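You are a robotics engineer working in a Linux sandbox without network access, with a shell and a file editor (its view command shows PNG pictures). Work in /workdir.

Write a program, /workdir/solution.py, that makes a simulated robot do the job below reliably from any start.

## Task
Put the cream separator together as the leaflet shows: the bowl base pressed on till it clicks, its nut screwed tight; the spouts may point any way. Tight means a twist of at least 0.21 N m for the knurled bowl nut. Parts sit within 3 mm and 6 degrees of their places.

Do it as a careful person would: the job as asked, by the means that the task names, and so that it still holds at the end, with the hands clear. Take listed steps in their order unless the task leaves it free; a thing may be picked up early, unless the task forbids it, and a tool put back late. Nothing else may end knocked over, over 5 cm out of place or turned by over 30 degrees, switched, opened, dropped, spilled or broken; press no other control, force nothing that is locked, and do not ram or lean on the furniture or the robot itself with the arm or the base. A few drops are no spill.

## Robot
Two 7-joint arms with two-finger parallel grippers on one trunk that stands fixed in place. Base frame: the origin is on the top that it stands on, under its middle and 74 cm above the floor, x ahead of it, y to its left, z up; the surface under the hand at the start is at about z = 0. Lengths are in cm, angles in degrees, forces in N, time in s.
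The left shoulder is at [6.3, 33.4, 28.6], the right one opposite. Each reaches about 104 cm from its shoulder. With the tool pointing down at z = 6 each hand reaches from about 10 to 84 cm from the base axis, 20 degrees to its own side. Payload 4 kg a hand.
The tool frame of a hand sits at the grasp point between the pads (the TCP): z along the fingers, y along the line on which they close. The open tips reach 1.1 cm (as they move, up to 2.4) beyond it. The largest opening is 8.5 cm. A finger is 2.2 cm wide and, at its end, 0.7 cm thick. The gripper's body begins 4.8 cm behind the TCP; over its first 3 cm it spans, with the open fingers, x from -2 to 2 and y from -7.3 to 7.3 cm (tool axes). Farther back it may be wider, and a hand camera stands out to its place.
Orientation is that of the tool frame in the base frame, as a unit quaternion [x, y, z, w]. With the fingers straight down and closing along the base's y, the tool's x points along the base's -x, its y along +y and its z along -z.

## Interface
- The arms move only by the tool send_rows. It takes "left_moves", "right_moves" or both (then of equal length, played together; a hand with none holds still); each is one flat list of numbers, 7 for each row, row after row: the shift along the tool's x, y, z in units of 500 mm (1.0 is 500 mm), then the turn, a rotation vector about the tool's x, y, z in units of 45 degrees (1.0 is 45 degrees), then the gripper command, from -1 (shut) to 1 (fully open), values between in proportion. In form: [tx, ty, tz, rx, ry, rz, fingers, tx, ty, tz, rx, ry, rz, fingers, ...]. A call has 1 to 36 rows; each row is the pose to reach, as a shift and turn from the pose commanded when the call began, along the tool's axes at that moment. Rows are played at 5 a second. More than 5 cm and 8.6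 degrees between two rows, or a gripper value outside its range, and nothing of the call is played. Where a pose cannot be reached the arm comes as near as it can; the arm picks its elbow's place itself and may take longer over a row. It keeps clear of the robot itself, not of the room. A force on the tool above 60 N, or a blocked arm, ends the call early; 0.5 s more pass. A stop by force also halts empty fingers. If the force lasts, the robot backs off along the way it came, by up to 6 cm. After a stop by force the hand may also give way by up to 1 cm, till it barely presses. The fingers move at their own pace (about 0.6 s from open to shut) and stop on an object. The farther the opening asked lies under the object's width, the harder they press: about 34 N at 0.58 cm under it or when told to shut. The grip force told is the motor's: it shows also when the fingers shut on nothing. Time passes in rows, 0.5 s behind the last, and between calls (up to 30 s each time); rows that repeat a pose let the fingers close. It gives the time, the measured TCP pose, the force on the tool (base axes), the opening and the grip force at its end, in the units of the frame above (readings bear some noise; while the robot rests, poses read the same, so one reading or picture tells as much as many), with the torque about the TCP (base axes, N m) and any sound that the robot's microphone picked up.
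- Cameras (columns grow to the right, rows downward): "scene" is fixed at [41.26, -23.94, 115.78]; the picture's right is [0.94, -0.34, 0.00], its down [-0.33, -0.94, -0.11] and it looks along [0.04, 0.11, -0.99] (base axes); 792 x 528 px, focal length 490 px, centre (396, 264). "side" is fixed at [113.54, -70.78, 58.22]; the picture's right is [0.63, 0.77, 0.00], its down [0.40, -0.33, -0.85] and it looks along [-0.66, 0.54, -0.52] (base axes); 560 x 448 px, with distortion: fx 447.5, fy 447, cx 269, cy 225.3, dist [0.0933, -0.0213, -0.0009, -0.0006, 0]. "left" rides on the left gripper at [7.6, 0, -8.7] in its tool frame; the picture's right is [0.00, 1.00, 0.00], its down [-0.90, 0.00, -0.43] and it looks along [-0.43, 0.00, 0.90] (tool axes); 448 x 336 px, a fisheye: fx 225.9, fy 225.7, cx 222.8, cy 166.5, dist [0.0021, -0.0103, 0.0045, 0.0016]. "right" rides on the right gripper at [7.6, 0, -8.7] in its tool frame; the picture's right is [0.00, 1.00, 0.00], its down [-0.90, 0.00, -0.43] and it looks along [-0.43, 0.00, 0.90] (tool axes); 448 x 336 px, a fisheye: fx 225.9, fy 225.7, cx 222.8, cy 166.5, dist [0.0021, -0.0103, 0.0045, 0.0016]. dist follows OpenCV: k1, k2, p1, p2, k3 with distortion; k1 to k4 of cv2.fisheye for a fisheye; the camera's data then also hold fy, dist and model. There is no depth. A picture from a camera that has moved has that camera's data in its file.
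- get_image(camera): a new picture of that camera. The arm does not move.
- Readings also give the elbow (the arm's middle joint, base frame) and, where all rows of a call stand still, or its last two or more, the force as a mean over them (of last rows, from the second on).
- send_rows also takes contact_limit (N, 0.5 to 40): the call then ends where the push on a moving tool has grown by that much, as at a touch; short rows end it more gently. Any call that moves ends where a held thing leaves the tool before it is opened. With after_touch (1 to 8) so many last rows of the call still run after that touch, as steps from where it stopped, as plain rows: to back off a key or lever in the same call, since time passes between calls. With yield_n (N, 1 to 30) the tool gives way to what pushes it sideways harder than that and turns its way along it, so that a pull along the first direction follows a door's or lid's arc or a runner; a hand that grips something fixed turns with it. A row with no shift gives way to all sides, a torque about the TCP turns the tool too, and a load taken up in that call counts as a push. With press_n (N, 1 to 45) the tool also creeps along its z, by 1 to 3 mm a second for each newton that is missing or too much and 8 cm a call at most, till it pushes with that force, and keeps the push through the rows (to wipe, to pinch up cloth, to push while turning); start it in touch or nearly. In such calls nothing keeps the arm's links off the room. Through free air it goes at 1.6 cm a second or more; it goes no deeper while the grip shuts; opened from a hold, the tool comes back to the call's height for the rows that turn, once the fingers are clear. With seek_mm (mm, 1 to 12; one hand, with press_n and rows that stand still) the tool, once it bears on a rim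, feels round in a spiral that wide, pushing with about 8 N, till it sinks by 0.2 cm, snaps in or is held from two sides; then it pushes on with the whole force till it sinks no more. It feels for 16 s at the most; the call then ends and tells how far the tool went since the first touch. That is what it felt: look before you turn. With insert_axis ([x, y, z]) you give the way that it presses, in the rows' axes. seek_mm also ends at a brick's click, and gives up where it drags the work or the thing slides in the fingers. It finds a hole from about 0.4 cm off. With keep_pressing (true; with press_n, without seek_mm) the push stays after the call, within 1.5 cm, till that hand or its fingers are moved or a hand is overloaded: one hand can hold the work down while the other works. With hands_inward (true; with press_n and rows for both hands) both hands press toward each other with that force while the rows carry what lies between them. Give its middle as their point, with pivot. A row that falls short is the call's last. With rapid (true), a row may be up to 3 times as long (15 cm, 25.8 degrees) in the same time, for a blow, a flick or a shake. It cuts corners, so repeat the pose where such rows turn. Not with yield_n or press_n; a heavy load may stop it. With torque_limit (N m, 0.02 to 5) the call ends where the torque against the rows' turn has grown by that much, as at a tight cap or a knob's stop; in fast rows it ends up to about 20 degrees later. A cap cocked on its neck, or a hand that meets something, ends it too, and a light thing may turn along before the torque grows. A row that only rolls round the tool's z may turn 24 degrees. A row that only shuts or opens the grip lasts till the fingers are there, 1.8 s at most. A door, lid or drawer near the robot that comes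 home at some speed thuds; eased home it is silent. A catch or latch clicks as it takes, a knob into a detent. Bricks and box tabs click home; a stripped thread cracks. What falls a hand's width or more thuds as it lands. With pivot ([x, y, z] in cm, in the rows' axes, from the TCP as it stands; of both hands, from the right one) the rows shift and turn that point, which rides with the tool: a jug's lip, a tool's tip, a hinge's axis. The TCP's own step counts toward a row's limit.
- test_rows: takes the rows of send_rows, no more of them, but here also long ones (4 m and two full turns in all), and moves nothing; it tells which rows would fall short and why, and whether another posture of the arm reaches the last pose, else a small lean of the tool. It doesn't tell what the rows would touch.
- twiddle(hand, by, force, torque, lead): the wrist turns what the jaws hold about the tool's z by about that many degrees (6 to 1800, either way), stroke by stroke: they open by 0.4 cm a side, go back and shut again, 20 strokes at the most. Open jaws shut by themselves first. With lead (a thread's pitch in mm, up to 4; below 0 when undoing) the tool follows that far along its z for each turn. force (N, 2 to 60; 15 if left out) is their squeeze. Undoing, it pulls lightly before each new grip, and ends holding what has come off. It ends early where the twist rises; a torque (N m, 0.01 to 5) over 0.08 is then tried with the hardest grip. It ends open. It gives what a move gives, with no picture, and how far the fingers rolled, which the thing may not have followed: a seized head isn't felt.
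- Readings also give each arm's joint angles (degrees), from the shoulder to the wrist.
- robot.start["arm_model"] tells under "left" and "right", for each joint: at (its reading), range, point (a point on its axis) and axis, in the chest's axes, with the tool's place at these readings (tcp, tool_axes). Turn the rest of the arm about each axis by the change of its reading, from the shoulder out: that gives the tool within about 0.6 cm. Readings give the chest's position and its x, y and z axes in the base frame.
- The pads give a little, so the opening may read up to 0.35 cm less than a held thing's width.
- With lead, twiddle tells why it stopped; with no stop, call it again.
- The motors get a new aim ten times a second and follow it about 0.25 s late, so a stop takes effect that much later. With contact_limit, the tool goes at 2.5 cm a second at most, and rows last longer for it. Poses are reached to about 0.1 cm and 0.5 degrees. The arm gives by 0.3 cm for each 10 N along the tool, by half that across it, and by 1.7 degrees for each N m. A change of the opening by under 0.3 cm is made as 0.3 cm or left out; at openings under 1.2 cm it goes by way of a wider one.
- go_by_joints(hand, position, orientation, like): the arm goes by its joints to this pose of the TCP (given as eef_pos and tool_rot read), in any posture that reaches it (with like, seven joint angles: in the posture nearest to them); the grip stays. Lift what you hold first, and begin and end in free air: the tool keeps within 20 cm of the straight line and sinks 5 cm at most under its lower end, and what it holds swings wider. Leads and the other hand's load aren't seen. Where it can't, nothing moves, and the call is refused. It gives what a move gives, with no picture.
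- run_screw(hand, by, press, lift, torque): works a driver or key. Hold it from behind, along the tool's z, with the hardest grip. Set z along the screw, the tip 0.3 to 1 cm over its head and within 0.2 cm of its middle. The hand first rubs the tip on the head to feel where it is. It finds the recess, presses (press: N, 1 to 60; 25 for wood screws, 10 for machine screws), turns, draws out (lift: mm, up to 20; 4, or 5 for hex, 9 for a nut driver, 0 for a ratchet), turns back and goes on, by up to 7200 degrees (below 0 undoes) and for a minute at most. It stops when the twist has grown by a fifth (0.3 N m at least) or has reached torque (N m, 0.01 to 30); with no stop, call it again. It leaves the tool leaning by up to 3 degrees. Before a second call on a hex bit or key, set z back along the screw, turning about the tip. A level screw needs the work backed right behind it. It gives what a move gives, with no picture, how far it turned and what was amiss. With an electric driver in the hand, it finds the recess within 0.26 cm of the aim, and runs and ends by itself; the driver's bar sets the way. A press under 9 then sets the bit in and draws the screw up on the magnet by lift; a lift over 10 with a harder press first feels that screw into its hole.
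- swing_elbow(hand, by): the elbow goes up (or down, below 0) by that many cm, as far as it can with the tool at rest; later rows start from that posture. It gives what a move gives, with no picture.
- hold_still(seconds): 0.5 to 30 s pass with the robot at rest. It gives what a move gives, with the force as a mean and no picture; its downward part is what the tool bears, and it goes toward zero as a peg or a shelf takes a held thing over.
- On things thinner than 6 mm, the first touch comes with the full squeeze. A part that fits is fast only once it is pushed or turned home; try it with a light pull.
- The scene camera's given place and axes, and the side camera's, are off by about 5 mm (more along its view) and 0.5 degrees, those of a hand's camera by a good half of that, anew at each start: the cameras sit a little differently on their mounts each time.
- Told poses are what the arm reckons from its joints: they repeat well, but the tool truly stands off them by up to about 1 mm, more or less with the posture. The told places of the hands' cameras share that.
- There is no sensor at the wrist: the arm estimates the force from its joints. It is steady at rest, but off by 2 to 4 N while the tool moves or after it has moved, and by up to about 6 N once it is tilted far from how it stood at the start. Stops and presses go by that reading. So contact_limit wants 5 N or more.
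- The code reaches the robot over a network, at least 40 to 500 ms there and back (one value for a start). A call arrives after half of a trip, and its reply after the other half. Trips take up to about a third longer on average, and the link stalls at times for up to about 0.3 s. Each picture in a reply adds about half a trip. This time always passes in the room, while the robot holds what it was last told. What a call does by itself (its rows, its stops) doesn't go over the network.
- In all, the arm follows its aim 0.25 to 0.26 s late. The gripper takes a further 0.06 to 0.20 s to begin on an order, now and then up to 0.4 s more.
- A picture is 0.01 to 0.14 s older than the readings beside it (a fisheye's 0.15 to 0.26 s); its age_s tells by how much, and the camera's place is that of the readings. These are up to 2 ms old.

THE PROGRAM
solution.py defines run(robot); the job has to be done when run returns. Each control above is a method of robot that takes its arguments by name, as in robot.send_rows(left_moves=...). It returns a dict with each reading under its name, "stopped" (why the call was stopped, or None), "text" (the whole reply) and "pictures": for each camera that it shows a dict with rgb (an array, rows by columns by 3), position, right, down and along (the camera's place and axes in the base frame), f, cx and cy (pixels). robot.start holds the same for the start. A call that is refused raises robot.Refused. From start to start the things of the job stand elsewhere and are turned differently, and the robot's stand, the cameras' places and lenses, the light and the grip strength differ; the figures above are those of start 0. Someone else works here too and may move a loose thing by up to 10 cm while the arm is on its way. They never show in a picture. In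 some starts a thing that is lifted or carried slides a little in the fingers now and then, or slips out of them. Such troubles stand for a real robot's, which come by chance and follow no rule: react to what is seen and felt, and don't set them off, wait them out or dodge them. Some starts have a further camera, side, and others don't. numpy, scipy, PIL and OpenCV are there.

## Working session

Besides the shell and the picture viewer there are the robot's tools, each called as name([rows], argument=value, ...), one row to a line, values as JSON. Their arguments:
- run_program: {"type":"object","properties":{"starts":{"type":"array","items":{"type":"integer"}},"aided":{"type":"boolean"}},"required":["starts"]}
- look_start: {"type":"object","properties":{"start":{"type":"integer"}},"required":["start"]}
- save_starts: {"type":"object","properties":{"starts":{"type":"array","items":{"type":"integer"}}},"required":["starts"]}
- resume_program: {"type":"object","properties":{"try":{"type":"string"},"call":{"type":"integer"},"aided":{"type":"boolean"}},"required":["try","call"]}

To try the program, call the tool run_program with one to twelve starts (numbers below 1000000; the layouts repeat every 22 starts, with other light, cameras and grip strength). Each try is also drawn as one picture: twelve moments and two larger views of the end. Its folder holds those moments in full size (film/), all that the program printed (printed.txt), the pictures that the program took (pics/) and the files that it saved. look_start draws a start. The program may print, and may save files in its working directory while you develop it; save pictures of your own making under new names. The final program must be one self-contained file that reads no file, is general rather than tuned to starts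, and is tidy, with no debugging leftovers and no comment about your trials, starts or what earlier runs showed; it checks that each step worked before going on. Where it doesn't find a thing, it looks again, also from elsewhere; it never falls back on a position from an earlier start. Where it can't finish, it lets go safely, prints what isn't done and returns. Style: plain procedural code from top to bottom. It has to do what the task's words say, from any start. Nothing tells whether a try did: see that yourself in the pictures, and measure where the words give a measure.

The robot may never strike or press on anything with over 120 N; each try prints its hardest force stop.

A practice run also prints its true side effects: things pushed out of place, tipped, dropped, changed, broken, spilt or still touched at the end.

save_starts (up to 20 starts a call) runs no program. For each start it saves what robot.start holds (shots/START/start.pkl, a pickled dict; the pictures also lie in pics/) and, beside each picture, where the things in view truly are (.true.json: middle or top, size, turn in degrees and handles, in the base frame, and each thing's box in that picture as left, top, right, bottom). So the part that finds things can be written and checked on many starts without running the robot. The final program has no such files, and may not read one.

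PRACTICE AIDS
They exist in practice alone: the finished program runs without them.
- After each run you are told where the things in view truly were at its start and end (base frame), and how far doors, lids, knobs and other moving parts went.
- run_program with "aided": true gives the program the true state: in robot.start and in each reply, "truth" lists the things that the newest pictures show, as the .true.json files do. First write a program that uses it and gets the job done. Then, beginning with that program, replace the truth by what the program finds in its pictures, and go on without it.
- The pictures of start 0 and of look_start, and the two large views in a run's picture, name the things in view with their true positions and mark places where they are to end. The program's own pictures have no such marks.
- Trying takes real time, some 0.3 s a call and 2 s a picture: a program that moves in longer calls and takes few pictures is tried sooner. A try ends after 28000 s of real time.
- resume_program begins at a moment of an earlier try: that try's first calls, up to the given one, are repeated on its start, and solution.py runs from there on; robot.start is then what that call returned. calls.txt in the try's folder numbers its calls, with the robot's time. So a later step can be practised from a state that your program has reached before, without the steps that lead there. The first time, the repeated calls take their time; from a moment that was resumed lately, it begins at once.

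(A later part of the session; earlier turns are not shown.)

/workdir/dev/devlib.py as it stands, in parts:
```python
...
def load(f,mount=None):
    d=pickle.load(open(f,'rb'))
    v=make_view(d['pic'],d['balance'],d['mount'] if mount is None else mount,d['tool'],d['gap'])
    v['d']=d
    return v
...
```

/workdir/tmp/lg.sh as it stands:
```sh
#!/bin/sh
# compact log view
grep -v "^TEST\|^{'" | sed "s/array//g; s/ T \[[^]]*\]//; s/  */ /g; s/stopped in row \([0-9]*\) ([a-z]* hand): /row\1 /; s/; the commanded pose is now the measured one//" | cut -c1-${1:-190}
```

View /workdir/runs/019_start7/film.png

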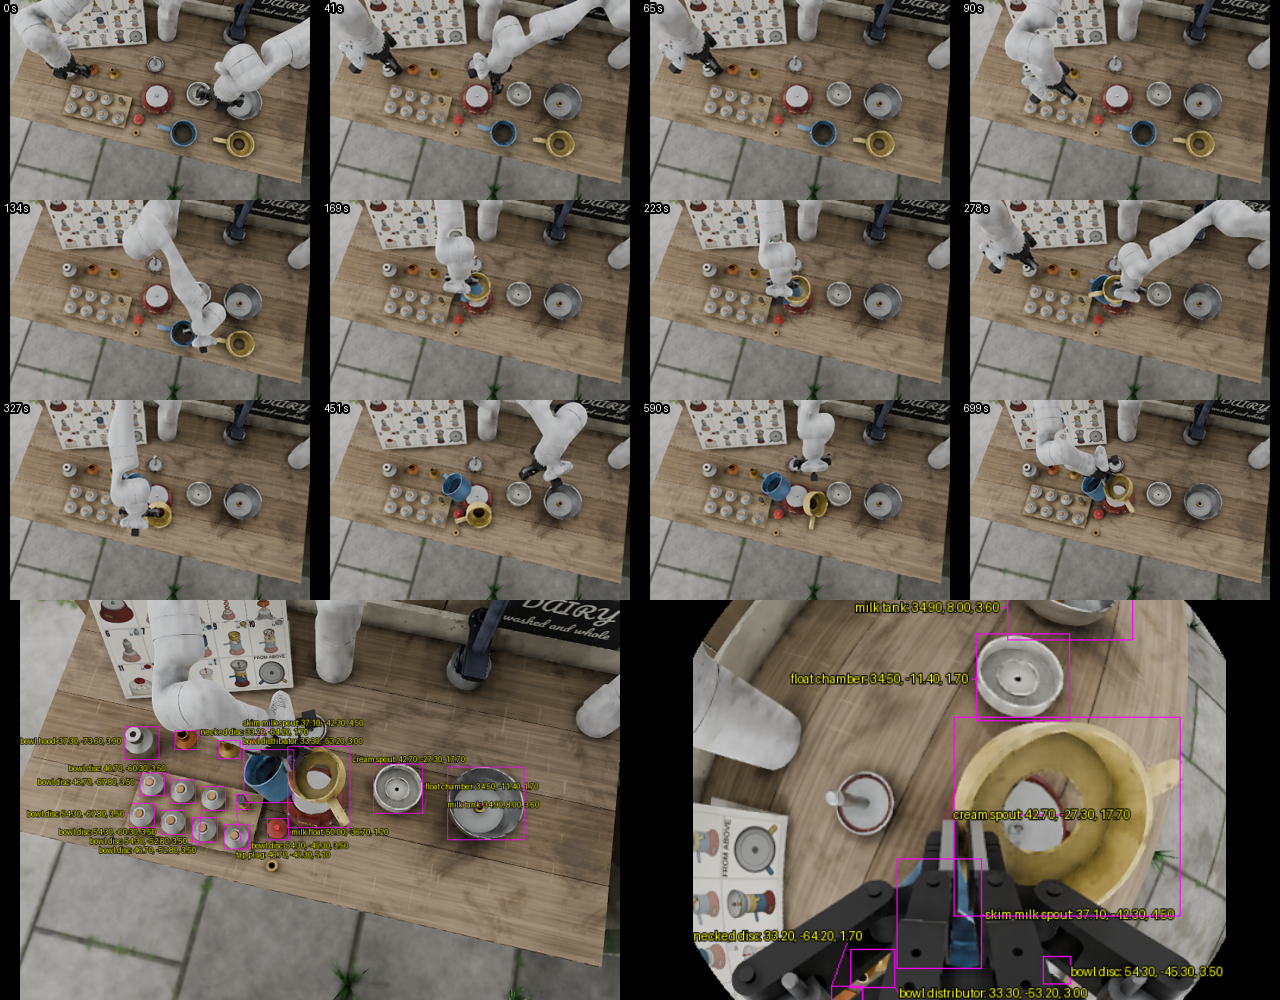

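```bash
cd /workdir; for s in 2 5; do echo "=========== $s"; sed -n '/== fit skim spout 0/,$p' runs/019_start$s/log.txt | grep -v "^steady\|^spot\|^  #\|true in tool\|^hold" | tmp/lg.sh 150 | head -100; done
```

```text
=========== 2
== fit skim spout 0
plan skim spout right [27.27 0. 1. ] 5.8
plan skim spout right [27.31 0. 1. ] 5.8
gripped skim spout [ 50.28 -10.7 0. ] [ 50.22 -10.79 0. ] [0. 0. 1.] 0.79 gap 0.53
down skim spout 0 False (([ 36. , -25.08, 5.63]), ([-0., 0., 1.])) rest 5.62
seated skim spout 1 [0.03 0.08 0.08] tilt 0.2 match 0.87
== fit cream spout 0
plan cream spout right [48.06 0. 1. ] 5.9
plan cream spout right [48.06 0. 1. ] 5.9
gripped cream spout [45.6 10.56 0. ] [45.52 10.39 0. ] [0. 0. 1.] 0.82 gap 0.45
FORCED DROP cream spout row 10
seated cream spout 1 [-0.05 -0.01 -0.97] tilt 1.1 match 0.00
seated cream spout 3 [-0.08 -0.04 1.59] tilt 0.7 match 0.05
== fit cream spout 1
likeliest cream spout [(([ 47.13, -23.83, 2.16]), ([0.52, 0.1 , 0.85]), 0.62), (([ 47.98, -24.53, 0.31]), ([-0.03, 0.03, 1. ]), 0.49), (([ 47.78, -23.
 SHORT right [ 45.02 -57.9 39. -32. 0. 0. ]
likeliest cream spout [(([ 47.81, -23.93, 0.46]), ([0.07, 0.04, 1. ]), 0.56), (([ 49.8 , -24.38, 2.66]), ([-0.05, 0.13, 0.99]), 0.46), (([ 33.59, -26.
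plan cream spout right [12.93 0. 1. ] 5.3
fallen (([ 47.53, -24.01, 0.44]), ([0.14, 0.06, 0.99])) 0.5136095563031955
plan cream spout right [8.44 0. 1. ] 4.8
fallen (([ 47.43, -24.18, 0.29]), ([0.16, 0.09, 0.98])) 0.5205516908690818
touched [ 0.09 0.04 0.82 0.17 0.18 -0.06]
gripped cream spout [ 47.43 -24.18 0.29] [ 47.38 -24.24 0.25] [0.19 0.08 0.98] 0.39 gap 0.64
down cream spout 0 False (([ 35.88, -25.08, 11.43]), ([ 0., -0., 1.])) rest 12.42
seated cream spout 1 [ 0.07 -0.11 -0.3 ] tilt 0.6 match 0.71
== fit float chamber 0
plan float chamber right [61.85 0. 1. ] 5.9
plan float chamber right [61.63 0. 1. ] 5.9
gripped float chamber [ 26.22 -12.06 0. ] [ 26.14 -12.17 0. ] [0. 0. 1.] 0.83 gap 0.45
FORCED DROP float chamber row 5
== fit float chamber 1
likeliest float chamber [(([26.86, -9.04, 0.08]), ([-0., 0., 1.]), 0.9), (([26.86, -9.04, 0.08]), ([-0., 0., 1.]), 0.9), (([26.86, -9.04, 0.08]), ([-0
likeliest float chamber [(([26.77, -9.09, 0.11]), ([ 0.01, -0. , 1. ]), 0.88), (([26.77, -9.09, 0.11]), ([ 0.01, -0. , 1. ]), 0.88), (([26.77, -9.09, 
plan float chamber right [64.63 0. 1. ] 5.9
plan float chamber right [64.53 0. 1. ] 5.9
gripped float chamber [26.85 -9.2 0. ] [26.88 -9.29 0. ] [0. 0. 1.] 0.85 gap 0.48
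down float chamber 0 False (([ 36.04, -25.17, 16.74]), ([-0.01, 0.02, 1. ])) rest 16.62
seated float chamber 1 [ 0.03 -0.12 0.31] tilt 4.8 match 0.85
== fit float 0
plan float right [-58.56 0. 0. ] 5.4
plan float right [-58.63 0. 0. ] 5.4
gripped float [ 45.36 -32.59 0. ] [ 45.21 -32.64 0. ] [0. 0. 1.] 0.78 gap 1.4
FORCED DROP float row 3
== fit float 1
likeliest float [(([ 43.77, -32.6 , 0.01]), ([-0.02, -0.04, 1. ]), 0.8), (([ 43.78, -32.6 , 0.01]), ([-0.02, -0.04, 1. ]), 0.8), (([ 43.78, -32.6 , 0.
plan float right [-58.61 -8. 0. ] 4.1
plan float right [-73.68 -8. 0. ] 3.9
gripped float [ 43.75 -32.67 0. ] [ 43.74 -32.68 0. ] [0. 0. 1.] 0.8 gap 1.37
down float 0 False (([ 36.02, -25.13, 17.8 ]), ([-0., 0., 1.])) rest 17.5
seated float 1 [-0.01 -0.04 0.35] tilt 1.2 match 0.78
== fit tank 0
plan tank right [69.17 0. 0. ] 5.8
plan tank right [69.49 0. 0. ] 5.7
gripped tank [23.04 11.89 0. ] [23.08 11.89 0. ] [0. 0. 1.] 0.56 gap 2.32
FORCED DROP tank row 5
== fit tank 1
likeliest tank [(([27.79, -1.8 , 0.23]), ([0.02, 0.01, 1. ]), 0.82), (([27.79, -1.8 , 0.23]), ([0.02, 0.01, 1. ]), 0.82), (([27.79, -1.8 , 0.23]), ([0
plan tank right [55.52 0. 0. ] 5.9
plan tank right [55.55 0. 0. ] 5.9
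gripped tank [27.73 -1.87 0. ] [27.7 -1.85 0. ] [0. 0. 1.] 0.56 gap 2.35
down tank 0 False (([ 35.99, -25.17, 20.03]), ([0., 0., 1.])) rest 19.42
down tank 1 False (([ 36.03, -25.18, 19.98]), ([0., 0., 1.])) rest 19.42
down tank 1 True (([ 36.04, -24.84, 19.45]), ([ 0. , -0.01, 1. ])) rest 19.42
seated tank 1 [ 0. 0.08 -0.53] tilt 0.1 match 0.71
seated tank 3 [ 0.1 -0.03 -0.21] tilt 1.2 match 0.67
== fit tap plug 0
plan tap plug right [-25.87 0. 0. ] 5.8
plan tap plug right [-10.85 0. 0. ] 5.9
gripped tap plug [ 41.72 -40.36 1.4 ] [ 41.68 -40.4 1.4 ] [0. 0. 1.] 0.76 gap 2.16
FORCED DROP tap plug row 6
== fit tap plug 1
likeliest tap plug [(([ 38.41, -44.75, 2.44]), ([1. , 0.01, 0. ]), 0.66), (([ 39.28, -56.84, 4.77]), ([-0.04, -0.87, -0.49]), 0.51), (([ 45.37, -42.91
likeliest tap plug [(([ 38.45, -44.75, 2.12]), ([1. , 0.02, 0.04]), 0.65), (([ 48.32, -48.21, 5.31]), ([-0.81, 0.28, -0.52]), 0.49), (([ 44.83, -44.77
plan tap plug right [0.94 0. 0. ] passing -0.6
fallen (([ 38.44, -44.84, 2.27]), ([1. , 0.02, 0.04])) 0.6150757172828875
plan tap plug right [1.22 0. 0. ] passing -0.9
fallen (([ 38.44, -44.79, 2.27]), ([1. , 0.02, 0.04])) 0.4373438044563688
touched [ 0.09 -0.12 2.94 0.15 0.25 -0.4 ]
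== fit tap plug 2
likeliest tap plug [(([ 38.38, -44.8 , 2.24]), ([1. , 0.02, 0.01]), 0.65), (([ 45.51, -50.23, 5.36]), ([-0.11, 0.86, -0.5 ]), 0.51), (([ 50.82, -44.3 
plan tap plug right [1.03 0. 0. ] passing -0.9
fallen (([ 38.39, -44.81, 2.22]), ([1. , 0.02, 0.02])) 0.6513588042415153
plan tap plug right [1.14 0. 0. ] passing -0.9
fallen (([ 38.39, -44.82, 2.27]), ([1. , 0.02, 0.02])) 0.5317889374995554
touched [-0.01 0.35 1.96 0.04 0.23 -0.05]
== fit tap plug 3
likeliest tap plug [(([ 38.4 , -44.73, 2.17]), ([ 1. , -0. , 0.02]), 0.65), (([ 45.61, -49.99, 6.83]), ([-0.12, 0.72, -0.69]), 0.49), (([ 40.28, -62.0
plan tap plug right [-0.23 0. 0. ] passing -0.8
fallen (([ 38.41, -44.75, 2.15]), ([ 1. , -0. , 0.04])) 0.6652328059333005
plan tap plug right [-0.22 0. 0. ] passing -0.8
fallen (([ 38.4 , -44.74, 2.19]), ([ 1. , -0. , 0.03])) 0.49384900902543466
touched [ 0.06 -0.06 2.96 0.1 0.34 -0.47]
== fit tap plug 4
likeliest tap plug [(([ 38.36, -44.64, 2.35]), ([ 1. , -0.01, -0.05]), 0.65), (([ 50.86, -44.82, 4.66]), ([-0.92, 0.01, -0.38]), 0.49), (([ 48.59, -46
plan tap plug right [-0.73 8. 0. ] passing -1.8
fallen (([ 38.32, -44.64, 2.39]), ([ 1. , -0.02, -0.03])) 0.6352816754555595
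plan tap plug right [-1.1 0. 0. ] passing -0.8
fallen (([ 38.42, -44.64, 2.23]), ([ 1. , -0.02, 0.04])) 0.500985851664736
touched [ 0.11 0.01 2.81 -0.05 0.13 -0.37]
== fit tap plug 5
=========== 5
== fit skim spout 0
plan skim spout right [21.95 0. 1. ] 5.9
plan skim spout right [21.89 0. 1. ] 5.9
gripped skim spout [ 53.85 -14.29 0. ] [ 53.9 -14.34 0. ] [0. 0. 1.] 0.74 gap 0.37
down skim spout 0 False (([ 41.12, -30.07, 5.59]), ([ 0., -0., 1.])) rest 5.62
seated skim spout 1 [ 0.11 -0. 0.11] tilt 0.3 match 0.83
== fit cream spout 0
plan cream spout right [39.43 0. -1. ] 5.9
plan cream spout right [39.38 0. 1. ] 5.9
gripped cream spout [55.13 6.91 0. ] [55.16 6.83 0. ] [0. 0. 1.] 0.72 gap 0.43
down cream spout 0 False (([ 41.17, -30.04, 12.4 ]), ([-0., -0., 1.])) rest 12.42
seated cream spout 1 [ 0.11 -0. 0.01] tilt 0.6 match 0.76
== fit float chamber 0
plan float chamber right [103.71 0. -1. ] 4.6
plan float chamber right [103.95 0. -1. ] 4.9
gripped float chamber [ 23.23 -24. 0. ] [ 23.35 -24.12 0. ] [0. 0. 1.] 0.86 gap 0.53
FORCED DROP float chamber row 9
== fit float chamber 1
likeliest float chamber [(([ 28.68, -25.72, -0.08]), ([0.01, 0.02, 1. ]), 0.81), (([ 28.68, -25.72, -0.08]), ([0.01, 0.02, 1. ]), 0.81), (([ 28.68, -2
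plan float chamber right [48.89 -8. 1. ] 4.8
plan float chamber right [34.03 0. 1. ] 4.8
gripped float chamber [ 28.77 -25.72 0. ] [ 28.77 -25.73 0. ] [0. 0. 1.] 0.82 gap 0.53
down float chamber 0 False (([ 41.17, -30.01, 17.13]), ([0. , 0.01, 1. ])) rest 16.62
down float chamber 1 False (([ 41.18, -29.95, 17.1 ]), ([-0. , 0.01, 1. ])) rest 16.62
down float chamber 1 True (([ 41.22, -29.99, 17.05]), ([-0. , 0.03, 1. ])) rest 16.62
down float chamber 2 False (([ 41.2 , -29.98, 17.05]), ([-0. , 0.02, 1. ])) rest 16.62
down float chamber 2 True (([ 41.18, -30.12, 17.06]), ([0.01, 0.05, 1. ])) rest 16.62
== fit float chamber 2
likeliest float chamber [(([ 28.79, -25.71, -0.1 ]), ([-0. , 0.02, 1. ]), 0.78), (([ 28.79, -25.71, -0.1 ]), ([-0. , 0.02, 1. ]), 0.78), (([ 28.75, -2
plan float chamber right [48.82 -8. 1. ] 4.8
plan float chamber right [33.99 0. 1. ] 4.7
gripped float chamber [ 28.75 -25.65 0. ] [ 28.83 -25.71 0. ] [0. 0. 1.] 0.82 gap 0.53
down float chamber 0 False (([ 41.25, -30.02, 17.08]), ([0. , 0.01, 1. ])) rest 16.62
down float chamber 1 False (([ 41.26, -29.97, 17.09]), ([-0. , 0.01, 1. ])) rest 16.62
down float chamber 1 True (([ 41.14, -29.9 , 17.03]), ([-0.01, 0.04, 1. ])) rest 16.62
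down float chamber 2 False (([ 41. , -29.96, 17.08]), ([ 0., -0., 1.])) rest 16.62
down float chamber 2 True (([ 41. , -29.35, 17.05]), ([0.01, 0.03, 1. ])) rest 16.62
== fit float chamber 3
likeliest float chamber [(([ 28.86, -25.63, -0.05]), ([-0. , 0.02, 1. ]), 0.76), (([ 28.86, -25.63, -0.05]), ([-0. , 0.02, 1. ]), 0.76), (([ 28.86, -2
plan float chamber right [48.95 -8. 1. ] 4.8
plan float chamber right [34.08 0. 1. ] 4.8
gripped float chamber [ 28.9 -25.6 0. ] [ 29.06 -25.64 0. ] [0. 0. 1.] 0.66 gap 0.47
down float chamber 0 False (([ 41.13, -30.14, 16.61]), ([-0. , 0.03, 1. ])) rest 16.62
seated float chamber 1 [ 0.04 -0.09 0.37] tilt 5.0 match 0.84
seated float chamber 3 [ 0.02 -0.13 0.34] tilt 5.6 match 0.83
== fit float 0
plan float right [-1.98 0. 0. ] 5.9
plan float right [-2.14 0. 0. ] 5.9
gripped float [ 52.31 -35.22 0. ] [ 52.3 -35.26 0. ] [0. 0. 1.] 0.69 gap 1.4
FORCED DROP float row 9
seated float 1 [0.05 0.09 0.38] tilt 1.2 match 0.76
seated float 3 [0.01 0.02 0.21] tilt 3.2 match 0.79
== fit tank 0
plan tank right [56.18 0. 0. ] 5.9
plan tank right [56.28 0. 0. ] 5.9
gripped tank [31.17 4.37 0. ] [31.19 4.35 0. ] [0. 0. 1.] 0.5 gap 2.39
FORCED DROP tank row 3
== fit tank 1
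likeliest tank [(([33.1 , -1.11, 0.16]), ([-0. , 0.02, 1. ]), 0.77), (([33.1 , -1.11, 0.16]), ([-0. , 0.02, 1. ]), 0.77), (([33.1 , -1.11, 0.16]), ([-
plan tank right [49.97 0. 0. ] 5.9
plan tank right [50.07 0. 0. ] 5.9
gripped tank [33.01 -1.06 0. ] [32.98 -1.1 0. ] [0. 0. 1.] 0.54 gap 2.39
down tank 0 False (([ 41.24, -30.17, 20.05]), ([-0.01, 0. , 1. ])) rest 19.42
down tank 1 False (([ 41.23, -30.19, 20.04]), ([0. , 0.01, 1. ])) rest 19.42
down tank 1 True (([ 41.08, -30.1 , 19.74]), ([-0.01, 0.05, 1. ])) rest 19.42
seated tank 1 [-0.07 -0.04 0.31] tilt 2.6 match 0.71
== fit tap plug 0
plan tap plug right [-15.98 0. 0. ] 5.9
plan tap plug right [-16.14 0. 0. ] 5.9
gripped tap plug [ 46.84 -45.38 1.4 ] [ 46.85 -45.38 1.4 ] [0. 0. 1.] 0.66 gap 2.11
FORCED DROP tap plug row 10
seated tap plug 1 [ 0.02 -0.04 -0.34] tilt 0.9 match 0.24
seated tap plug 3 [-0.02 0.06 -0.78] tilt 0.7 match 0.33
== fit tap plug 1
likeliest tap plug [(([ 47.15, -37.94, 5.71]), ([ 0.6 , 0.06, -0.8 ]), 0.45), (([ 41.17, -29.94, 19.54]), ([-0.06, -0.01, 1. ]), 0.41), (([ 53.39, -38
likeliest tap plug [(([ 44.82, -38.53, 1. ]), ([0.98, 0.19, 0.03]), 0.61), (([ 41.19, -30.04, 20.4 ]), ([0., 0., 1.]), 0.0), (([ 44.26, -38.49, 4.05])
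== fit tap plug 2
likeliest tap plug [(([ 44.8 , -38.5 , 0.97]), ([0.98, 0.17, 0.03]), 0.6), (([ 54.12, -54.42, 5.33]), ([-0.18, -0.67, -0.72]), 0.43), (([ 44.82, -38.5
== fit tap plug 3
likeliest tap plug [(([ 44.8 , -38.45, 0.84]), ([0.98, 0.17, 0.05]), 0.61), (([ 30.35, -55.19, 7.47]), ([ 0.1 , -0.01, -0.99]), 0.58), (([ 45.89, -38.
== fit tap plug 4
likeliest tap plug [(([ 44.82, -38.5 , 0.75]), ([0.98, 0.18, 0.07]), 0.6), (([ 30.55, -55.88, 7.6 ]), ([ 0.09, 0.11, -0.99]), 0.56), (([ 53.74, -54.24
== fit tap plug 5
likeliest tap plug [(([ 44.84, -38.53, 0.79]), ([0.98, 0.18, 0.09]), 0.59), (([ 45.71, -38.45, 6.9 ]), ([ 0.77, 0.16, -0.62]), 0.42), (([ 28.53, -56.5
== fit tap plug 6
likeliest tap plug [(([ 44.78, -38.54, 1.04]), ([0.98, 0.19, 0.01]), 0.58), (([ 28.56, -56.67, 0.29]), ([-0.1 , 0.05, 0.99]), 0.13), (([ 44.84, -38.53
== fit tap plug 7
likeliest tap plug [(([ 44.81, -38.46, 0.84]), ([0.98, 0.19, 0.03]), 0.58), (([ 44.78, -38.54, 1.04]), ([0.98, 0.19, 0.01]), 0.0), (([ 47.92, -54.11, 
LOST tap plug
seated tank 3 [-0.04 -0.03 0.35] tilt 1.3 match 0.67
seated tap plug 3 [-0.06 0.01 -0.81] tilt 1.0 match 0.30
END tank 5 cpu 651 rss 344
```

```bash
cd /workdir; sed -n '/== fit float chamber 1/,/== fit float 0/p' runs/019_start5/log.txt | grep -v "^steady\|^spot\|^plan\|^likeliest" | sed "s/array//g; s/J \[[^]]*\]//; s/  */ /g; s/stopped in row \([0-9]*\) ([a-z]* hand): /row\1 /" | cut -c1-190 | head -110
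```

```text
== fit float chamber 1
 #97 t=204.3 r [ 19.54 -29.14 20.08 17.5 -15.13 -0.11] F [0.2, -0.8, 1.5] T [0.09, 0.16, -0.07] gap 8.53 0.1 
 #99 t=206.6 r [ 28.86 -18.92 26.61 17.83 -0.21 0.15] F [-0.7, 0.0, 0.1] T [-0.04, -0.02, -0.01] gap 8.53 0.1 
 #101 t=208.4 r [ 33.12 -32.22 26.52 17.72 -0.19 0.26] F [-1.2, 1.4, 0.4] T [-0.21, 0.04, -0.04] gap 8.53 0.0 
 #103 t=214.6 r [ 25.38 -21.34 10.32 48.81 -8.21 -0.05] F [0.1, 0.1, 1.8] T [-0.2, 0.09, -0.02] gap 2.01 0.1 
 #105 t=220.6 r [ 44.9 -57.93 39.03 -32.16 -0.11 -0.03] F [0.7, 1.0, 1.1] T [-0.13, 0.18, 0.02] gap 2.01 0.2 
 #106 t=223.4 r [ 44.87 -57.89 39.02 -31.8 -0.14 0.08] F [0.6, 0.4, 1.0] T [-0.01, 0.16, -0.05] gap 2.01 0.1 
 #107 t=228.4 r [ 25.83 -21.23 6.52 33.94 -0.08 0.14] F [-0.1, 0.1, 1.0] T [-0.02, -0.05, 0.13] gap 2.01 0.2 
 #109 t=229.4 r [ 25.85 -21.23 6.5 33.97 -0.08 0.14] F [-0.8, 0.5, 0.9] T [-0.06, -0.14, 0.09] gap 2.01 0.1 
 #110 t=231.0 r [ 25.88 -21.3 4.78 33.97 -0.08 0.14] F [-0.1, 0.9, 1.1] T [-0.31, 0.04, 0.03] gap 2.01 0.1 
 #111 t=233.2 r [ 25.91 -21.25 3.49 33.97 -0.08 0.14] F [-0.2, -0.9, 1.8] T [0.09, 0.0, 0.0] gap 2.01 0.2 
 #112 t=234.4 r [ 25.75 -21.18 3.49 33.83 -0.19 0.18] F [-4.3, 1.5, 2.6] T [0.0, 0.13, -0.15] gap 0.53 28.9 
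 true in tool float chamber [-0.14 5.35 1.77] tilt 0 [28.6, -25.7, 1.7]
gripped float chamber [ 28.77 -25.72 0. ] [ 28.77 -25.73 0. ] [0. 0. 1.] 0.82 gap 0.53
 #114 t=236.2 r [ 25.93 -21.22 5.94 33.83 -0.14 -0.08] F [0.5, -0.3, -2.0] T [-0.03, 0.13, -0.2] gap 0.53 28.9 
 #115 t=239.3 r [ 40.68 -24.65 23.88 5.27 -0. 0. ] F [-0.8, 0.4, -0.5] T [-0.11, 0.01, 0.0] gap 0.53 28.8 
 true in tool float chamber [-0.07 5.37 1.88] tilt 0 [41.1, -30.0, 22.0]
hold float chamber (([-0.01, 5.47, 3.47]), ([-0., -0., -1.])) shift [ 0.06 -0.03 0.06] turn 0.1 match 0.81
 #117 t=241.3 r [ 40.62 -24.54 21.47 5.27 -0.11 0.01] F [-0.8, 1.5, 1.3] T [-0.21, -0.12, 0.09] gap 0.53 28.7 
 #118 t=242.1 r [ 40.66 -24.55 21.1 5.39 -0.11 0.01] F [-0.5, 2.1, 0.4] T [-0.19, -0.01, 0.13] gap 0.53 29.0 
 #119 t=244.3 r [ 40.68 -24.54 20.6 5.5 -0.25 -0.33] F [1.0, 2.3, 1.1] T [-0.4, -0.01, -0.09] gap 0.53 28.7 ['row8 touch']
 #120 t=245.9 r [ 40.66 -24.55 20.57 5.62 -0.25 -0.33] F [-0.7, 2.9, 2.6] T [-0.3, 0.12, -0.11] gap 0.53 28.6 ['row5 touch']
down float chamber 0 False (([ 41.17, -30.01, 17.13]), ([0. , 0.01, 1. ])) rest 16.62
 true in tool float chamber [-0.08 5.36 1.7 ] tilt 1 [41.1, -29.9, 18.9]
hold float chamber (([-0.01, 5.47, 3.47]), ([-0., -0., -1.])) shift [ 0.1 -0.05 -0.06] turn 0.9 match 0.80
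 #122 t=246.9 r [ 40.61 -24.58 20.97 5.62 -0.23 0.01] F [0.1, 1.1, -1.1] T [-0.22, 0.07, -0.2] gap 0.53 28.2 
 #123 t=247.7 r [ 40.63 -24.58 21.04 5.62 -0.23 0.01] F [-0.1, 0.9, -1.3] T [-0.18, 0.1, -0.17] gap 0.53 29.5 
 #124 t=248.5 r [ 40.62 -24.58 21.04 5.62 -0.23 0.01] F [-0.1, 0.8, -1.0] T [-0.18, 0.08, -0.17] gap 0.53 28.7 
 #125 t=250.6 r [ 40.65 -24.51 20.58 5.62 -0.13 -0.34] F [-0.1, 1.6, 2.2] T [-0.38, 0.01, -0.02] gap 0.53 29.2 ['row8 touch']
 #126 t=252.2 r [ 40.66 -24.49 20.54 5.62 -0.13 -0.34] F [1.2, 0.7, 2.6] T [-0.26, 0.16, -0.09] gap 0.53 28.8 ['row5 touch']
down float chamber 1 False (([ 41.18, -29.95, 17.1 ]), ([-0. , 0.01, 1. ])) rest 16.62
 #127 t=269.4 r [ 40.61 -24.54 20.4 6.54 -0.07 -1.14] F [0.6, 7.2, 7.9] T [-0.39, 0.02, -0.05] gap 0.53 28.3 ['the right tool went since the first touch: [-0.05, -0.05, -0.1]']
 #128 t=271.1 r [ 40.62 -24.45 20.36 6.42 -0.21 -1.71] F [-0.1, 1.7, 2.7] T [-0.38, -0.05, -0.15] gap 0.53 28.8 ['row4 touch']
down float chamber 1 True (([ 41.22, -29.99, 17.05]), ([-0. , 0.03, 1. ])) rest 16.62
 true in tool float chamber [-0.12 5.32 1.72] tilt 2 [41.1, -29.8, 18.8]
hold float chamber (([-0.01, 5.47, 3.47]), ([-0., -0., -1.])) shift [ 0.07 -0.02 -0.03] turn 1.2 match 0.81
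 #130 t=272.1 r [ 40.55 -24.52 20.81 6.42 -0.31 -1.36] F [0.5, 0.7, -2.0] T [0.05, -0.01, -0.15] gap 0.53 28.8 
 #131 t=272.9 r [ 40.73 -24.51 21. 5.39 -0.35 -0.1 ] F [-0.3, 0.2, -0.7] T [-0.17, 0.04, -0.06] gap 0.53 29.4 
 #132 t=275.3 r [ 40.7 -24.47 20.46 5.39 -0.16 -0.91] F [-0.8, 0.2, 2.4] T [-0.15, -0.1, -0.14] gap 0.53 28.8 ['row9 touch']
 #133 t=277.1 r [ 40.68 -24.48 20.44 5.61 -0.16 -0.91] F [-0.4, 0.4, 0.5] T [-0.26, -0.03, -0.17] gap 0.53 28.9 ['row5 touch']
down float chamber 2 False (([ 41.2 , -29.98, 17.05]), ([-0. , 0.02, 1. ])) rest 16.62
 #134 t=294.1 r [ 40.77 -24.55 20.32 5.49 -0.9 -2.02] F [-1.1, 7.3, 8.1] T [-0.26, 0.06, -0.13] gap 0.53 28.8 ['the right tool went since the first touch: [0.09, -0.07, -0.08]']
 #135 t=295.5 r [ 40.77 -24.53 20.24 5.48 -1.03 -2.24] F [-3.1, 7.2, 13.4] T [-0.28, 0.05, -0.16] gap 0.53 29.0 
 #136 t=296.9 r [ 40.74 -24.53 20.28 5.36 -1.03 -2.47] F [-0.6, 0.8, 2.3] T [-0.19, 0.12, -0.17] gap 0.53 28.9 ['row4 touch']
 #137 t=298.4 r [ 40.73 -24.51 20.27 5.25 -1.04 -2.7 ] F [-0.3, 0.9, 0.4] T [-0.08, 0.1, -0.08] gap 0.53 28.4 ['row5 touch']
down float chamber 2 True (([ 41.18, -30.12, 17.06]), ([0.01, 0.05, 1. ])) rest 16.62
 #138 t=299.8 r [ 40.78 -24.48 22.79 5.36 -1.03 -2.47] F [0.4, 0.8, -2.3] T [-0.16, 0.12, -0.19] gap 0.53 29.2 
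 #139 t=303.9 r [ 25.73 -21.15 7.46 33.83 -0.36 -0.01] F [-0.4, 1.0, 0.5] T [-0.15, 0.14, 0.03] gap 0.53 28.7 
 #140 t=307.8 r [ 25.66 -21.22 3.43 33.94 -0.29 -0.15] F [-0.4, -0.2, 1.6] T [0.03, -0.11, 0.12] gap 0.53 28.9 ['row16 touch']
 #141 t=309.1 r [ 25.72 -21.14 3.45 33.94 -0.14 -0.08] F [-0.6, 0.1, 0.7] T [-0.01, -0.12, 0.09] gap 0.53 28.5 ['row3 touch']
 #142 t=310.2 r [ 25.8 -21.2 3.41 33.94 -0.14 -0.08] F [-0.4, 0.6, 0.9] T [-0.28, 0.01, 0.05] gap 1.27 0.0 
 #143 t=311.2 r [ 25.81 -21.2 6.43 33.94 -0.18 -0.19] F [0.2, 0.6, 0.6] T [-0.31, 0.05, -0.1] gap 1.27 0.1 
== fit float chamber 2
 #144 t=313.7 r [ 18.31 -29.26 19.97 18.92 -15.04 -0.06] F [0.7, 1.1, -1.4] T [-0.1, 0.21, 0.02] gap 8.49 0.1 
 #146 t=315.6 r [ 27.49 -18.78 20. 18.89 -0.23 0.04] F [-0.7, -1.5, 0.9] T [0.01, -0.1, -0.01] gap 8.49 0.0 
 #148 t=317.3 r [ 31.96 -31.99 20.01 18.89 -0.09 0.13] F [0.3, 0.7, -0.3] T [-0.25, 0.06, -0.09] gap 8.49 0.0 
 #150 t=323.0 r [ 25.51 -21.28 10.41 48.82 -8.01 0.11] F [0.2, -0.1, 0.6] T [0.04, 0.03, 0.03] gap 2.01 0.1 
 #152 t=326.1 r [ 25.76 -21.14 6.57 33.97 0.11 -0.03] F [0.3, 0.2, 3.5] T [-0.12, 0.18, 0.03] gap 2.01 0.0 
 #154 t=327.2 r [ 25.76 -21.15 6.56 33.97 -0. 0. ] F [0.4, 0.2, 3.1] T [-0.13, 0.18, 0.07] gap 2.01 0.1 
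 #155 t=328.8 r [ 25.79 -21.2 4.9 33.97 -0. 0. ] F [-0.4, 0.4, 2.0] T [-0.12, -0.03, 0.14] gap 2.01 0.1 
 #156 t=330.9 r [ 25.8 -21.17 3.57 33.97 -0. 0. ] F [-0.4, -0.7, 1.8] T [-0.05, -0.05, 0.09] gap 2.01 0.0 
 #157 t=332.3 r [ 25.75 -21.16 3.55 33.94 0.03 0.11] F [-2.2, 0.5, 1.9] T [-0.06, 0.16, -0.06] gap 0.53 28.8 
 true in tool float chamber [-0.12 5.28 1.84] tilt 0 [28.6, -25.6, 1.7]
gripped float chamber [ 28.75 -25.65 0. ] [ 28.83 -25.71 0. ] [0. 0. 1.] 0.82 gap 0.53
 #159 t=333.9 r [ 25.75 -21.18 6.08 33.97 0.03 0.11] F [-0.2, 0.6, -2.0] T [-0.15, 0.01, -0.05] gap 0.53 28.8 
 #160 t=337.0 r [ 40.65 -24.62 23.91 5.73 -0.01 -0.23] F [-2.1, 1.1, -0.7] T [-0.37, -0.2, 0.01] gap 0.53 28.5 
 true in tool float chamber [-0.09 5.39 1.83] tilt 0 [41.1, -30.0, 22.1]
hold float chamber (([0.01, 5.5 , 3.54]), ([ 0., -0., -1.])) shift [ 0.05 -0.08 -0.02] turn 0.3 match 0.79
 #162 t=339.4 r [ 40.68 -24.57 21.54 5.73 -0.01 -0.23] F [0.3, 0.4, 1.5] T [-0.13, 0.09, 0.08] gap 0.53 29.3 
 #163 t=340.2 r [ 40.7 -24.56 21.15 5.84 -0.01 -0.23] F [-0.2, 0.3, 1.0] T [-0.04, 0.02, 0.13] gap 0.53 29.2 
 #164 t=342.4 r [ 40.74 -24.55 20.68 5.62 0.21 -0.35] F [-1.0, 0.5, 1.2] T [-0.08, -0.05, 0.18] gap 0.53 28.8 ['row8 touch']
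 #165 t=344.1 r [ 40.7 -24.52 20.58 5.62 -0.02 -0.46] F [-0.1, 1.6, 4.1] T [-0.26, 0.03, -0.11] gap 0.53 29.0 ['row6 touch']
down float chamber 0 False (([ 41.25, -30.02, 17.08]), ([0. , 0.01, 1. ])) rest 16.62
 true in tool float chamber [-0.13 5.38 1.82] tilt 1 [41.1, -29.9, 18.8]
hold float chamber (([0.01, 5.5 , 3.54]), ([ 0., -0., -1.])) shift [ 0.02 -0.09 -0.12] turn 1.1 match 0.81
 #167 t=345.2 r [ 40.65 -24.55 20.96 5.62 0.13 0.22] F [0.0, -0.4, -0.1] T [0.03, 0.05, -0.19] gap 0.53 29.0 
 #168 t=345.9 r [ 40.66 -24.53 21.04 5.62 0.13 0.22] F [-0.2, -0.2, -0.6] T [-0.01, 0.0, -0.15] gap 0.53 28.7 
 #169 t=348.0 r [ 40.67 -24.47 20.61 5.73 0.09 -0.46] F [-1.0, 0.4, 2.5] T [-0.19, -0.09, 0.03] gap 0.53 28.3 ['row7 touch']
 #170 t=349.6 r [ 40.7 -24.46 20.56 5.73 -0.03 -0.69] F [-1.4, 0.5, 2.5] T [-0.27, -0.05, 0.01] gap 0.53 28.9 ['row5 touch']
down float chamber 1 False (([ 41.26, -29.97, 17.09]), ([-0. , 0.01, 1. ])) rest 16.62
 #171 t=366.6 r [ 40.55 -24.38 20.35 6.54 -0.1 -1.83] F [2.0, 0.6, 6.8] T [-0.26, 0.08, 0.09] gap 0.53 28.3 ['the right tool went since the first touch: [-0.14, 0.09, -0.19]']
 #172 t=368.3 r [ 40.47 -24.32 20.38 6.65 0.12 -1.96] F [2.9, 0.8, 1.9] T [-0.11, 0.05, 0.1] gap 0.53 28.5 ['row4 touch']
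down float chamber 1 True (([ 41.14, -29.9 , 17.03]), ([-0.01, 0.04, 1. ])) rest 16.62
 true in tool float chamber [-0. 5.36 1.76] tilt 2 [41.1, -29.7, 18.8]
hold float chamber (([0.01, 5.5 , 3.54]), ([ 0., -0., -1.])) shift [ 0.08 -0.06 -0.08] turn 1.1 match 0.80
 #174 t=369.3 r [ 40.3 -24.45 20.8 6.42 -0.3 -1.25] F [0.1, 0.3, -1.1] T [-0.03, 0.27, -0.14] gap 0.53 28.5 
 #175 t=370.1 r [ 40.49 -24.6 21. 5.39 -0.2 0.58] F [1.0, 1.6, -0.2] T [-0.5, 0.26, 0.04] gap 0.53 28.6 
 #176 t=372.0 r [ 40.47 -24.5 20.68 5.62 -0.33 0.25] F [0.9, 1.0, 2.3] T [-0.2, 0.09, 0.05] gap 0.53 28.9 ['row6 touch']
 #177 t=373.7 r [ 40.46 -24.5 20.64 5.62 -0.22 0.24] F [0.3, 1.2, 2.1] T [-0.33, 0.11, -0.1] gap 0.53 29.5 ['row6 touch']
down float chamber 2 False (([ 41. , -29.96, 17.08]), ([ 0., -0., 1.])) rest 16.62
 #178 t=390.6 r [ 40.38 -23.78 20.41 5.61 -0.55 -1.81] F [-1.4, -3.9, 8.6] T [-0.54, 0.01, 0.11] gap 0.53 28.7 ['the right tool went since the first touch: [-0.05, 0.76, -0.22]']
 #179 t=392.3 r [ 40.48 -23.77 20.41 5.61 -0.66 -1.8 ] F [-0.8, -0.6, 3.0] T [-0.33, 0.03, -0.03] gap 0.53 28.6 ['row4 touch']
down float chamber 2 True (([ 41. , -29.35, 17.05]), ([0.01, 0.03, 1. ])) rest 16.62
 #180 t=393.7 r [ 40.37 -23.63 22.81 5.5 -0.4 -1.13] F [0.1, 0.7, -1.4] T [-0.17, -0.07, -0.24] gap 0.53 28.8 
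 #181 t=398.0 r [ 25.78 -21.17 7.43 33.94 0.1 0.33] F [0.4, 1.4, 0.4] T [-0.3, 0.25, -0.06] gap 0.53 29.0 
 #182 t=401.9 r [ 25.8 -21.05 3.52 33.72 0.41 -0.24] F [-1.4, -1.2, 1.1] T [0.09, -0.02, -0.05] gap 0.53 28.2 ['row17 touch']
 #183 t=403.3 r [ 25.85 -21.04 3.49 33.72 0.59 -0.42] F [-0.8, -0.1, 0.7] T [-0.03, -0.11, -0.03] gap 0.53 28.8 ['row4 touch']
 #184 t=404.4 r [ 25.85 -21.05 3.49 34.19 0.51 0.08] F [0.1, -0.4, 0.6] T [-0.16, 0.15, -0.02] gap 1.27 0.0 
 #185 t=405.4 r [ 25.88 -21.09 6.49 34.19 0.61 0.05] F [-0.7, 0.1, -1.2] T [-0.02, -0.11, -0.12] gap 1.27 0.1 
== fit float chamber 3
 #186 t=407.6 r [ 18.46 -29.19 19.96 18.96 -14.76 0.25] F [0.1, 1.5, -0.5] T [-0.12, 0.05, -0.01] gap 8.53 0.0 
 #188 t=409.4 r [ 27.61 -18.73 19.95 19. -0.09 0.13] F [0.0, 0.4, 0.9] T [-0.11, -0.09, -0.04] gap 8.53 0.0 
 #190 t=411.1 r [ 32.05 -32.01 19.97 18.89 0.04 0.23] F [-0.9, 1.9, 1.3] T [-0.25, 0.07, -0.12] gap 8.53 0.1 
 #192 t=418.1 r [ 44.84 -57.92 39. -32.05 0.25 -0.05] F [-0.8, 2.0, 0.4] T [-0.32, -0.09, 0.01] gap 8.53 0.1 
 #193 t=422.4 r [ 44.86 -57.9 38.96 -31.94 -0.08 -0.14] F [0.1, 1.4, -0.3] T [-0.27, 0.13, -0.14] gap 8.53 0.1 
 #194 t=427.4 r [ 25.63 -21.15 10.42 48.76 -7.69 -0.04] F [-0.8, 0.2, 0.6] T [-0.19, -0.19, 0.02] gap 1.95 0.0 
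 #196 t=430.5 r [ 25.96 -21.07 6.64 34.19 0.08 -0.14] F [-0.8, 0.2, 1.2] T [-0.03, 0.12, 0.08] gap 1.95 0.0 
 #198 t=431.5 r [ 25.96 -21.05 6.55 34.3 0.08 -0.14] F [-0.7, 0.4, 1.7] T [-0.1, 0.16, 0.05] gap 1.95 0.1 
 #199 t=433.1 r [ 25.93 -21.1 4.85 34.3 -0.07 -0.22] F [-0.2, 0.2, 2.8] T [-0.25, 0.05, 0.12] gap 1.95 0.2 
 #200 t=435.3 r [ 26.05 -21.06 3.55 34.3 0.08 -0.14] F [0.2, 1.7, 1.8] T [-0.22, 0.17, -0.02] gap 1.95 0.0 
```

```bash
cd /workdir; cat > tmp/t14.py <<'E'
import pickle,glob,sys
r=sys.argv[1]; names=sys.argv[2:]; last=None
for f in sorted(glob.glob(r+'/v*.pkl'),key=lambda f:int(f.split('/v')[1].split('_')[0])):
    d=pickle.load(open(f,'rb'))
    t={x['name']:(x['centre'],x['tilt'],x.get('turn',x.get('yaw'))) for x in d['truth']}
    now=[t.get(n) for n in names]
    if now!=last: print(f.split('/')[-1], *now)
    last=now
print(d['centre'], d['truth'][0].keys())
E
python3 tmp/t14.py runs/019_start5 "skim milk spout" "cream spout" "float chamber"; python3 tmp/t14.py runs/019_start2 "skim milk spout" "cream spout" "float chamber"
```

```text
v004_scene_cal.pkl ([53.2, -17.3, 3.7], 0, -98.0) ([55.3, 3.8, 2.4], 0, -84.0) ([23.1, -23.9, 1.7], 0, 70.0)
v050_right_skimspout.pkl ([53.3, -17.4, 3.7], 0, -98.0) ([55.3, 3.8, 2.4], 0, -84.0) ([23.1, -23.9, 1.7], 0, 70.0)
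v053_right_skimspout.pkl ([38.2, -30.8, 13.9], 0, -164.0) ([55.3, 3.8, 2.4], 0, -84.0) ([23.1, -23.9, 1.7], 0, 70.0)
v062_right_skimspout.pkl ([38.1, -30.8, 9.3], 0, -164.0) ([55.3, 3.8, 2.4], 0, -84.0) ([23.1, -23.9, 1.7], 0, 70.0)
v074_right_creamspout.pkl ([38.1, -30.8, 9.3], 0, -164.0) ([39.1, -27.8, 18.9], 0, 132.0) ([23.1, -23.9, 1.7], 0, 70.0)
v083_right_creamspout.pkl ([38.1, -30.9, 9.3], 0, -164.0) ([39.1, -27.7, 14.8], 0, 132.0) ([23.1, -23.9, 1.7], 0, 70.0)
v086_right_floatchamber.pkl ([38.0, -30.9, 9.3], 0, -165.0) ([39.1, -27.6, 14.9], 2, 128.0) ([23.1, -23.9, 1.7], 0, 70.0)
v088_right_floatchamber.pkl ([38.0, -30.9, 9.3], 0, -165.0) ([39.6, -27.8, 14.7], 10, 113.0) ([23.1, -23.9, 1.7], 0, 70.0)
v093_right_floatchamber.pkl ([38.0, -30.9, 9.3], 0, -165.0) ([39.6, -27.8, 14.7], 10, 113.0) ([23.2, -24.1, 1.7], 0, 72.0)
v098_right_floatchamber.pkl ([38.0, -30.9, 9.3], 0, -165.0) ([39.6, -27.8, 14.7], 10, 113.0) ([28.5, -25.7, 1.7], 0, 42.0)
v113_right_floatchamber.pkl ([38.0, -30.9, 9.3], 0, -165.0) ([39.6, -27.8, 14.7], 10, 113.0) ([28.6, -25.7, 1.7], 0, 44.0)
v116_right_floatchamber.pkl ([38.0, -30.9, 9.3], 0, -165.0) ([39.6, -27.8, 14.7], 10, 113.0) ([41.1, -30.0, 22.0], 0, 16.0)
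v121_right_floatchamber.pkl ([38.0, -30.9, 9.3], 0, -164.0) ([39.6, -27.9, 14.9], 8, 113.0) ([41.1, -29.9, 18.9], 1, 16.0)
v129_right_floatchamber.pkl ([38.0, -31.0, 9.3], 0, -164.0) ([39.4, -28.1, 14.8], 10, 116.0) ([41.1, -29.8, 18.8], 2, 17.0)
v145_right_floatchamber.pkl ([38.0, -31.0, 9.3], 0, -163.0) ([39.3, -28.2, 14.8], 10, 117.0) ([28.6, -25.6, 1.7], 0, 45.0)
v161_right_floatchamber.pkl ([38.0, -31.0, 9.3], 0, -163.0) ([39.3, -28.2, 14.8], 10, 117.0) ([41.1, -30.0, 22.1], 0, 17.0)
v166_right_floatchamber.pkl ([38.0, -31.0, 9.3], 0, -163.0) ([39.3, -28.2, 14.8], 10, 116.0) ([41.1, -29.9, 18.8], 1, 17.0)
v173_right_floatchamber.pkl ([37.9, -31.1, 9.3], 0, -162.0) ([39.2, -28.0, 14.8], 9, 119.0) ([41.1, -29.7, 18.8], 2, 18.0)
v187_right_floatchamber.pkl ([38.0, -31.0, 9.3], 0, -160.0) ([39.3, -27.9, 14.7], 9, 121.0) ([28.7, -25.6, 1.8], 1, 46.0)
v202_right_floatchamber.pkl ([38.0, -31.0, 9.3], 0, -160.0) ([39.3, -27.9, 14.7], 9, 121.0) ([28.9, -25.6, 1.8], 1, 47.0)
v205_right_floatchamber.pkl ([38.0, -31.0, 9.3], 0, -160.0) ([39.3, -27.9, 14.7], 9, 121.0) ([41.1, -29.9, 22.1], 1, 19.0)
v214_right_floatchamber.pkl ([38.0, -31.0, 9.3], 0, -161.0) ([39.4, -27.6, 14.8], 6, 120.0) ([41.0, -30.0, 18.6], 6, 19.0)
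v277_right_tank.pkl ([38.0, -31.0, 9.3], 0, -161.0) ([39.6, -27.8, 14.9], 5, 119.0) ([41.1, -30.3, 18.6], 5, 18.0)
v290_right_tank.pkl ([38.0, -31.1, 9.3], 0, -161.0) ([39.5, -27.7, 14.8], 5, 119.0) ([41.0, -30.1, 18.5], 5, 19.0)
{'left': array([ 40.93154855, -30.0356246 ,   0.        ]), 'right': array([ 41.18955736, -30.03930787,   0.        ])} dict_keys(['name', 'centre', 'size', 'yaw', 'tilt', 'foot_top_z'])
v004_scene_cal.pkl ([49.6, -13.6, 3.7], 0, -103.0) ([45.4, 7.6, 2.4], 0, -94.0) ([26.3, -12.0, 1.7], 0, 106.0)
v050_right_skimspout.pkl ([49.5, -13.7, 3.7], 0, -103.0) ([45.4, 7.6, 2.4], 0, -94.0) ([26.3, -12.0, 1.7], 0, 106.0)
v053_right_skimspout.pkl ([34.3, -27.6, 14.0], 0, -125.0) ([45.4, 7.6, 2.4], 0, -94.0) ([26.3, -12.0, 1.7], 0, 106.0)
v062_right_skimspout.pkl ([34.2, -27.5, 9.3], 0, -125.0) ([45.4, 7.6, 2.4], 0, -94.0) ([26.3, -12.0, 1.7], 0, 106.0)
v071_right_creamspout.pkl ([34.2, -27.5, 9.3], 0, -125.0) ([45.2, 7.5, 2.4], 0, -96.0) ([26.3, -12.0, 1.7], 0, 106.0)
v078_right_creamspout.pkl ([34.2, -27.6, 9.3], 0, -126.0) ([49.3, -26.5, 3.7], 26, -69.0) ([26.2, -11.9, 1.7], 0, 106.0)
v102_right_creamspout.pkl ([34.2, -27.6, 9.3], 0, -126.0) ([49.3, -26.3, 3.7], 26, -67.0) ([26.2, -11.9, 1.7], 0, 106.0)
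v109_right_creamspout.pkl ([34.2, -27.6, 9.3], 0, -126.0) ([49.6, -26.6, 4.7], 19, -66.0) ([26.2, -11.9, 1.7], 0, 106.0)
v112_right_creamspout.pkl ([34.2, -27.6, 9.3], 0, -126.0) ([38.0, -22.9, 20.8], 6, 48.0) ([26.2, -11.9, 1.7], 0, 106.0)
v120_right_creamspout.pkl ([34.2, -27.6, 9.3], 0, -126.0) ([38.0, -23.0, 14.8], 5, 49.0) ([26.2, -11.9, 1.7], 0, 106.0)
v129_right_floatchamber.pkl ([34.2, -27.6, 9.3], 0, -126.0) ([38.0, -23.0, 14.8], 5, 49.0) ([26.1, -12.0, 1.7], 0, 105.0)
v134_right_floatchamber.pkl ([34.2, -27.6, 9.3], 0, -126.0) ([38.0, -23.0, 14.8], 5, 49.0) ([26.8, -9.0, 1.7], 0, 71.0)
v153_right_floatchamber.pkl ([34.2, -27.6, 9.3], 0, -126.0) ([38.0, -23.0, 14.8], 5, 49.0) ([26.8, -9.1, 1.7], 0, 71.0)
v156_right_floatchamber.pkl ([34.2, -27.6, 9.3], 0, -126.0) ([38.0, -23.0, 14.8], 5, 49.0) ([36.1, -25.0, 22.1], 0, 22.0)
v165_right_floatchamber.pkl ([34.2, -27.6, 9.3], 0, -126.0) ([38.1, -23.0, 14.8], 5, 48.0) ([36.1, -24.9, 18.5], 5, 21.0)
v203_right_float.pkl ([34.2, -27.6, 9.3], 0, -126.0) ([38.1, -23.0, 14.8], 5, 49.0) ([36.0, -25.0, 18.5], 5, 21.0)
v238_right_tank.pkl ([34.2, -27.6, 9.3], 0, -126.0) ([38.1, -23.1, 14.9], 5, 49.0) ([36.1, -25.3, 18.6], 5, 21.0)
v250_right_tank.pkl ([34.2, -27.6, 9.3], 0, -126.0) ([38.1, -22.6, 14.8], 0, 50.0) ([36.2, -24.9, 18.3], 0, 22.0)
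{'left': array([ 35.99170521, -24.96708   ,   0.        ]), 'right': array([ 35.98686305, -25.09157326,   0.        ])} dict_keys(['name', 'centre', 'size', 'yaw', 'tilt', 'foot_top_z'])
```

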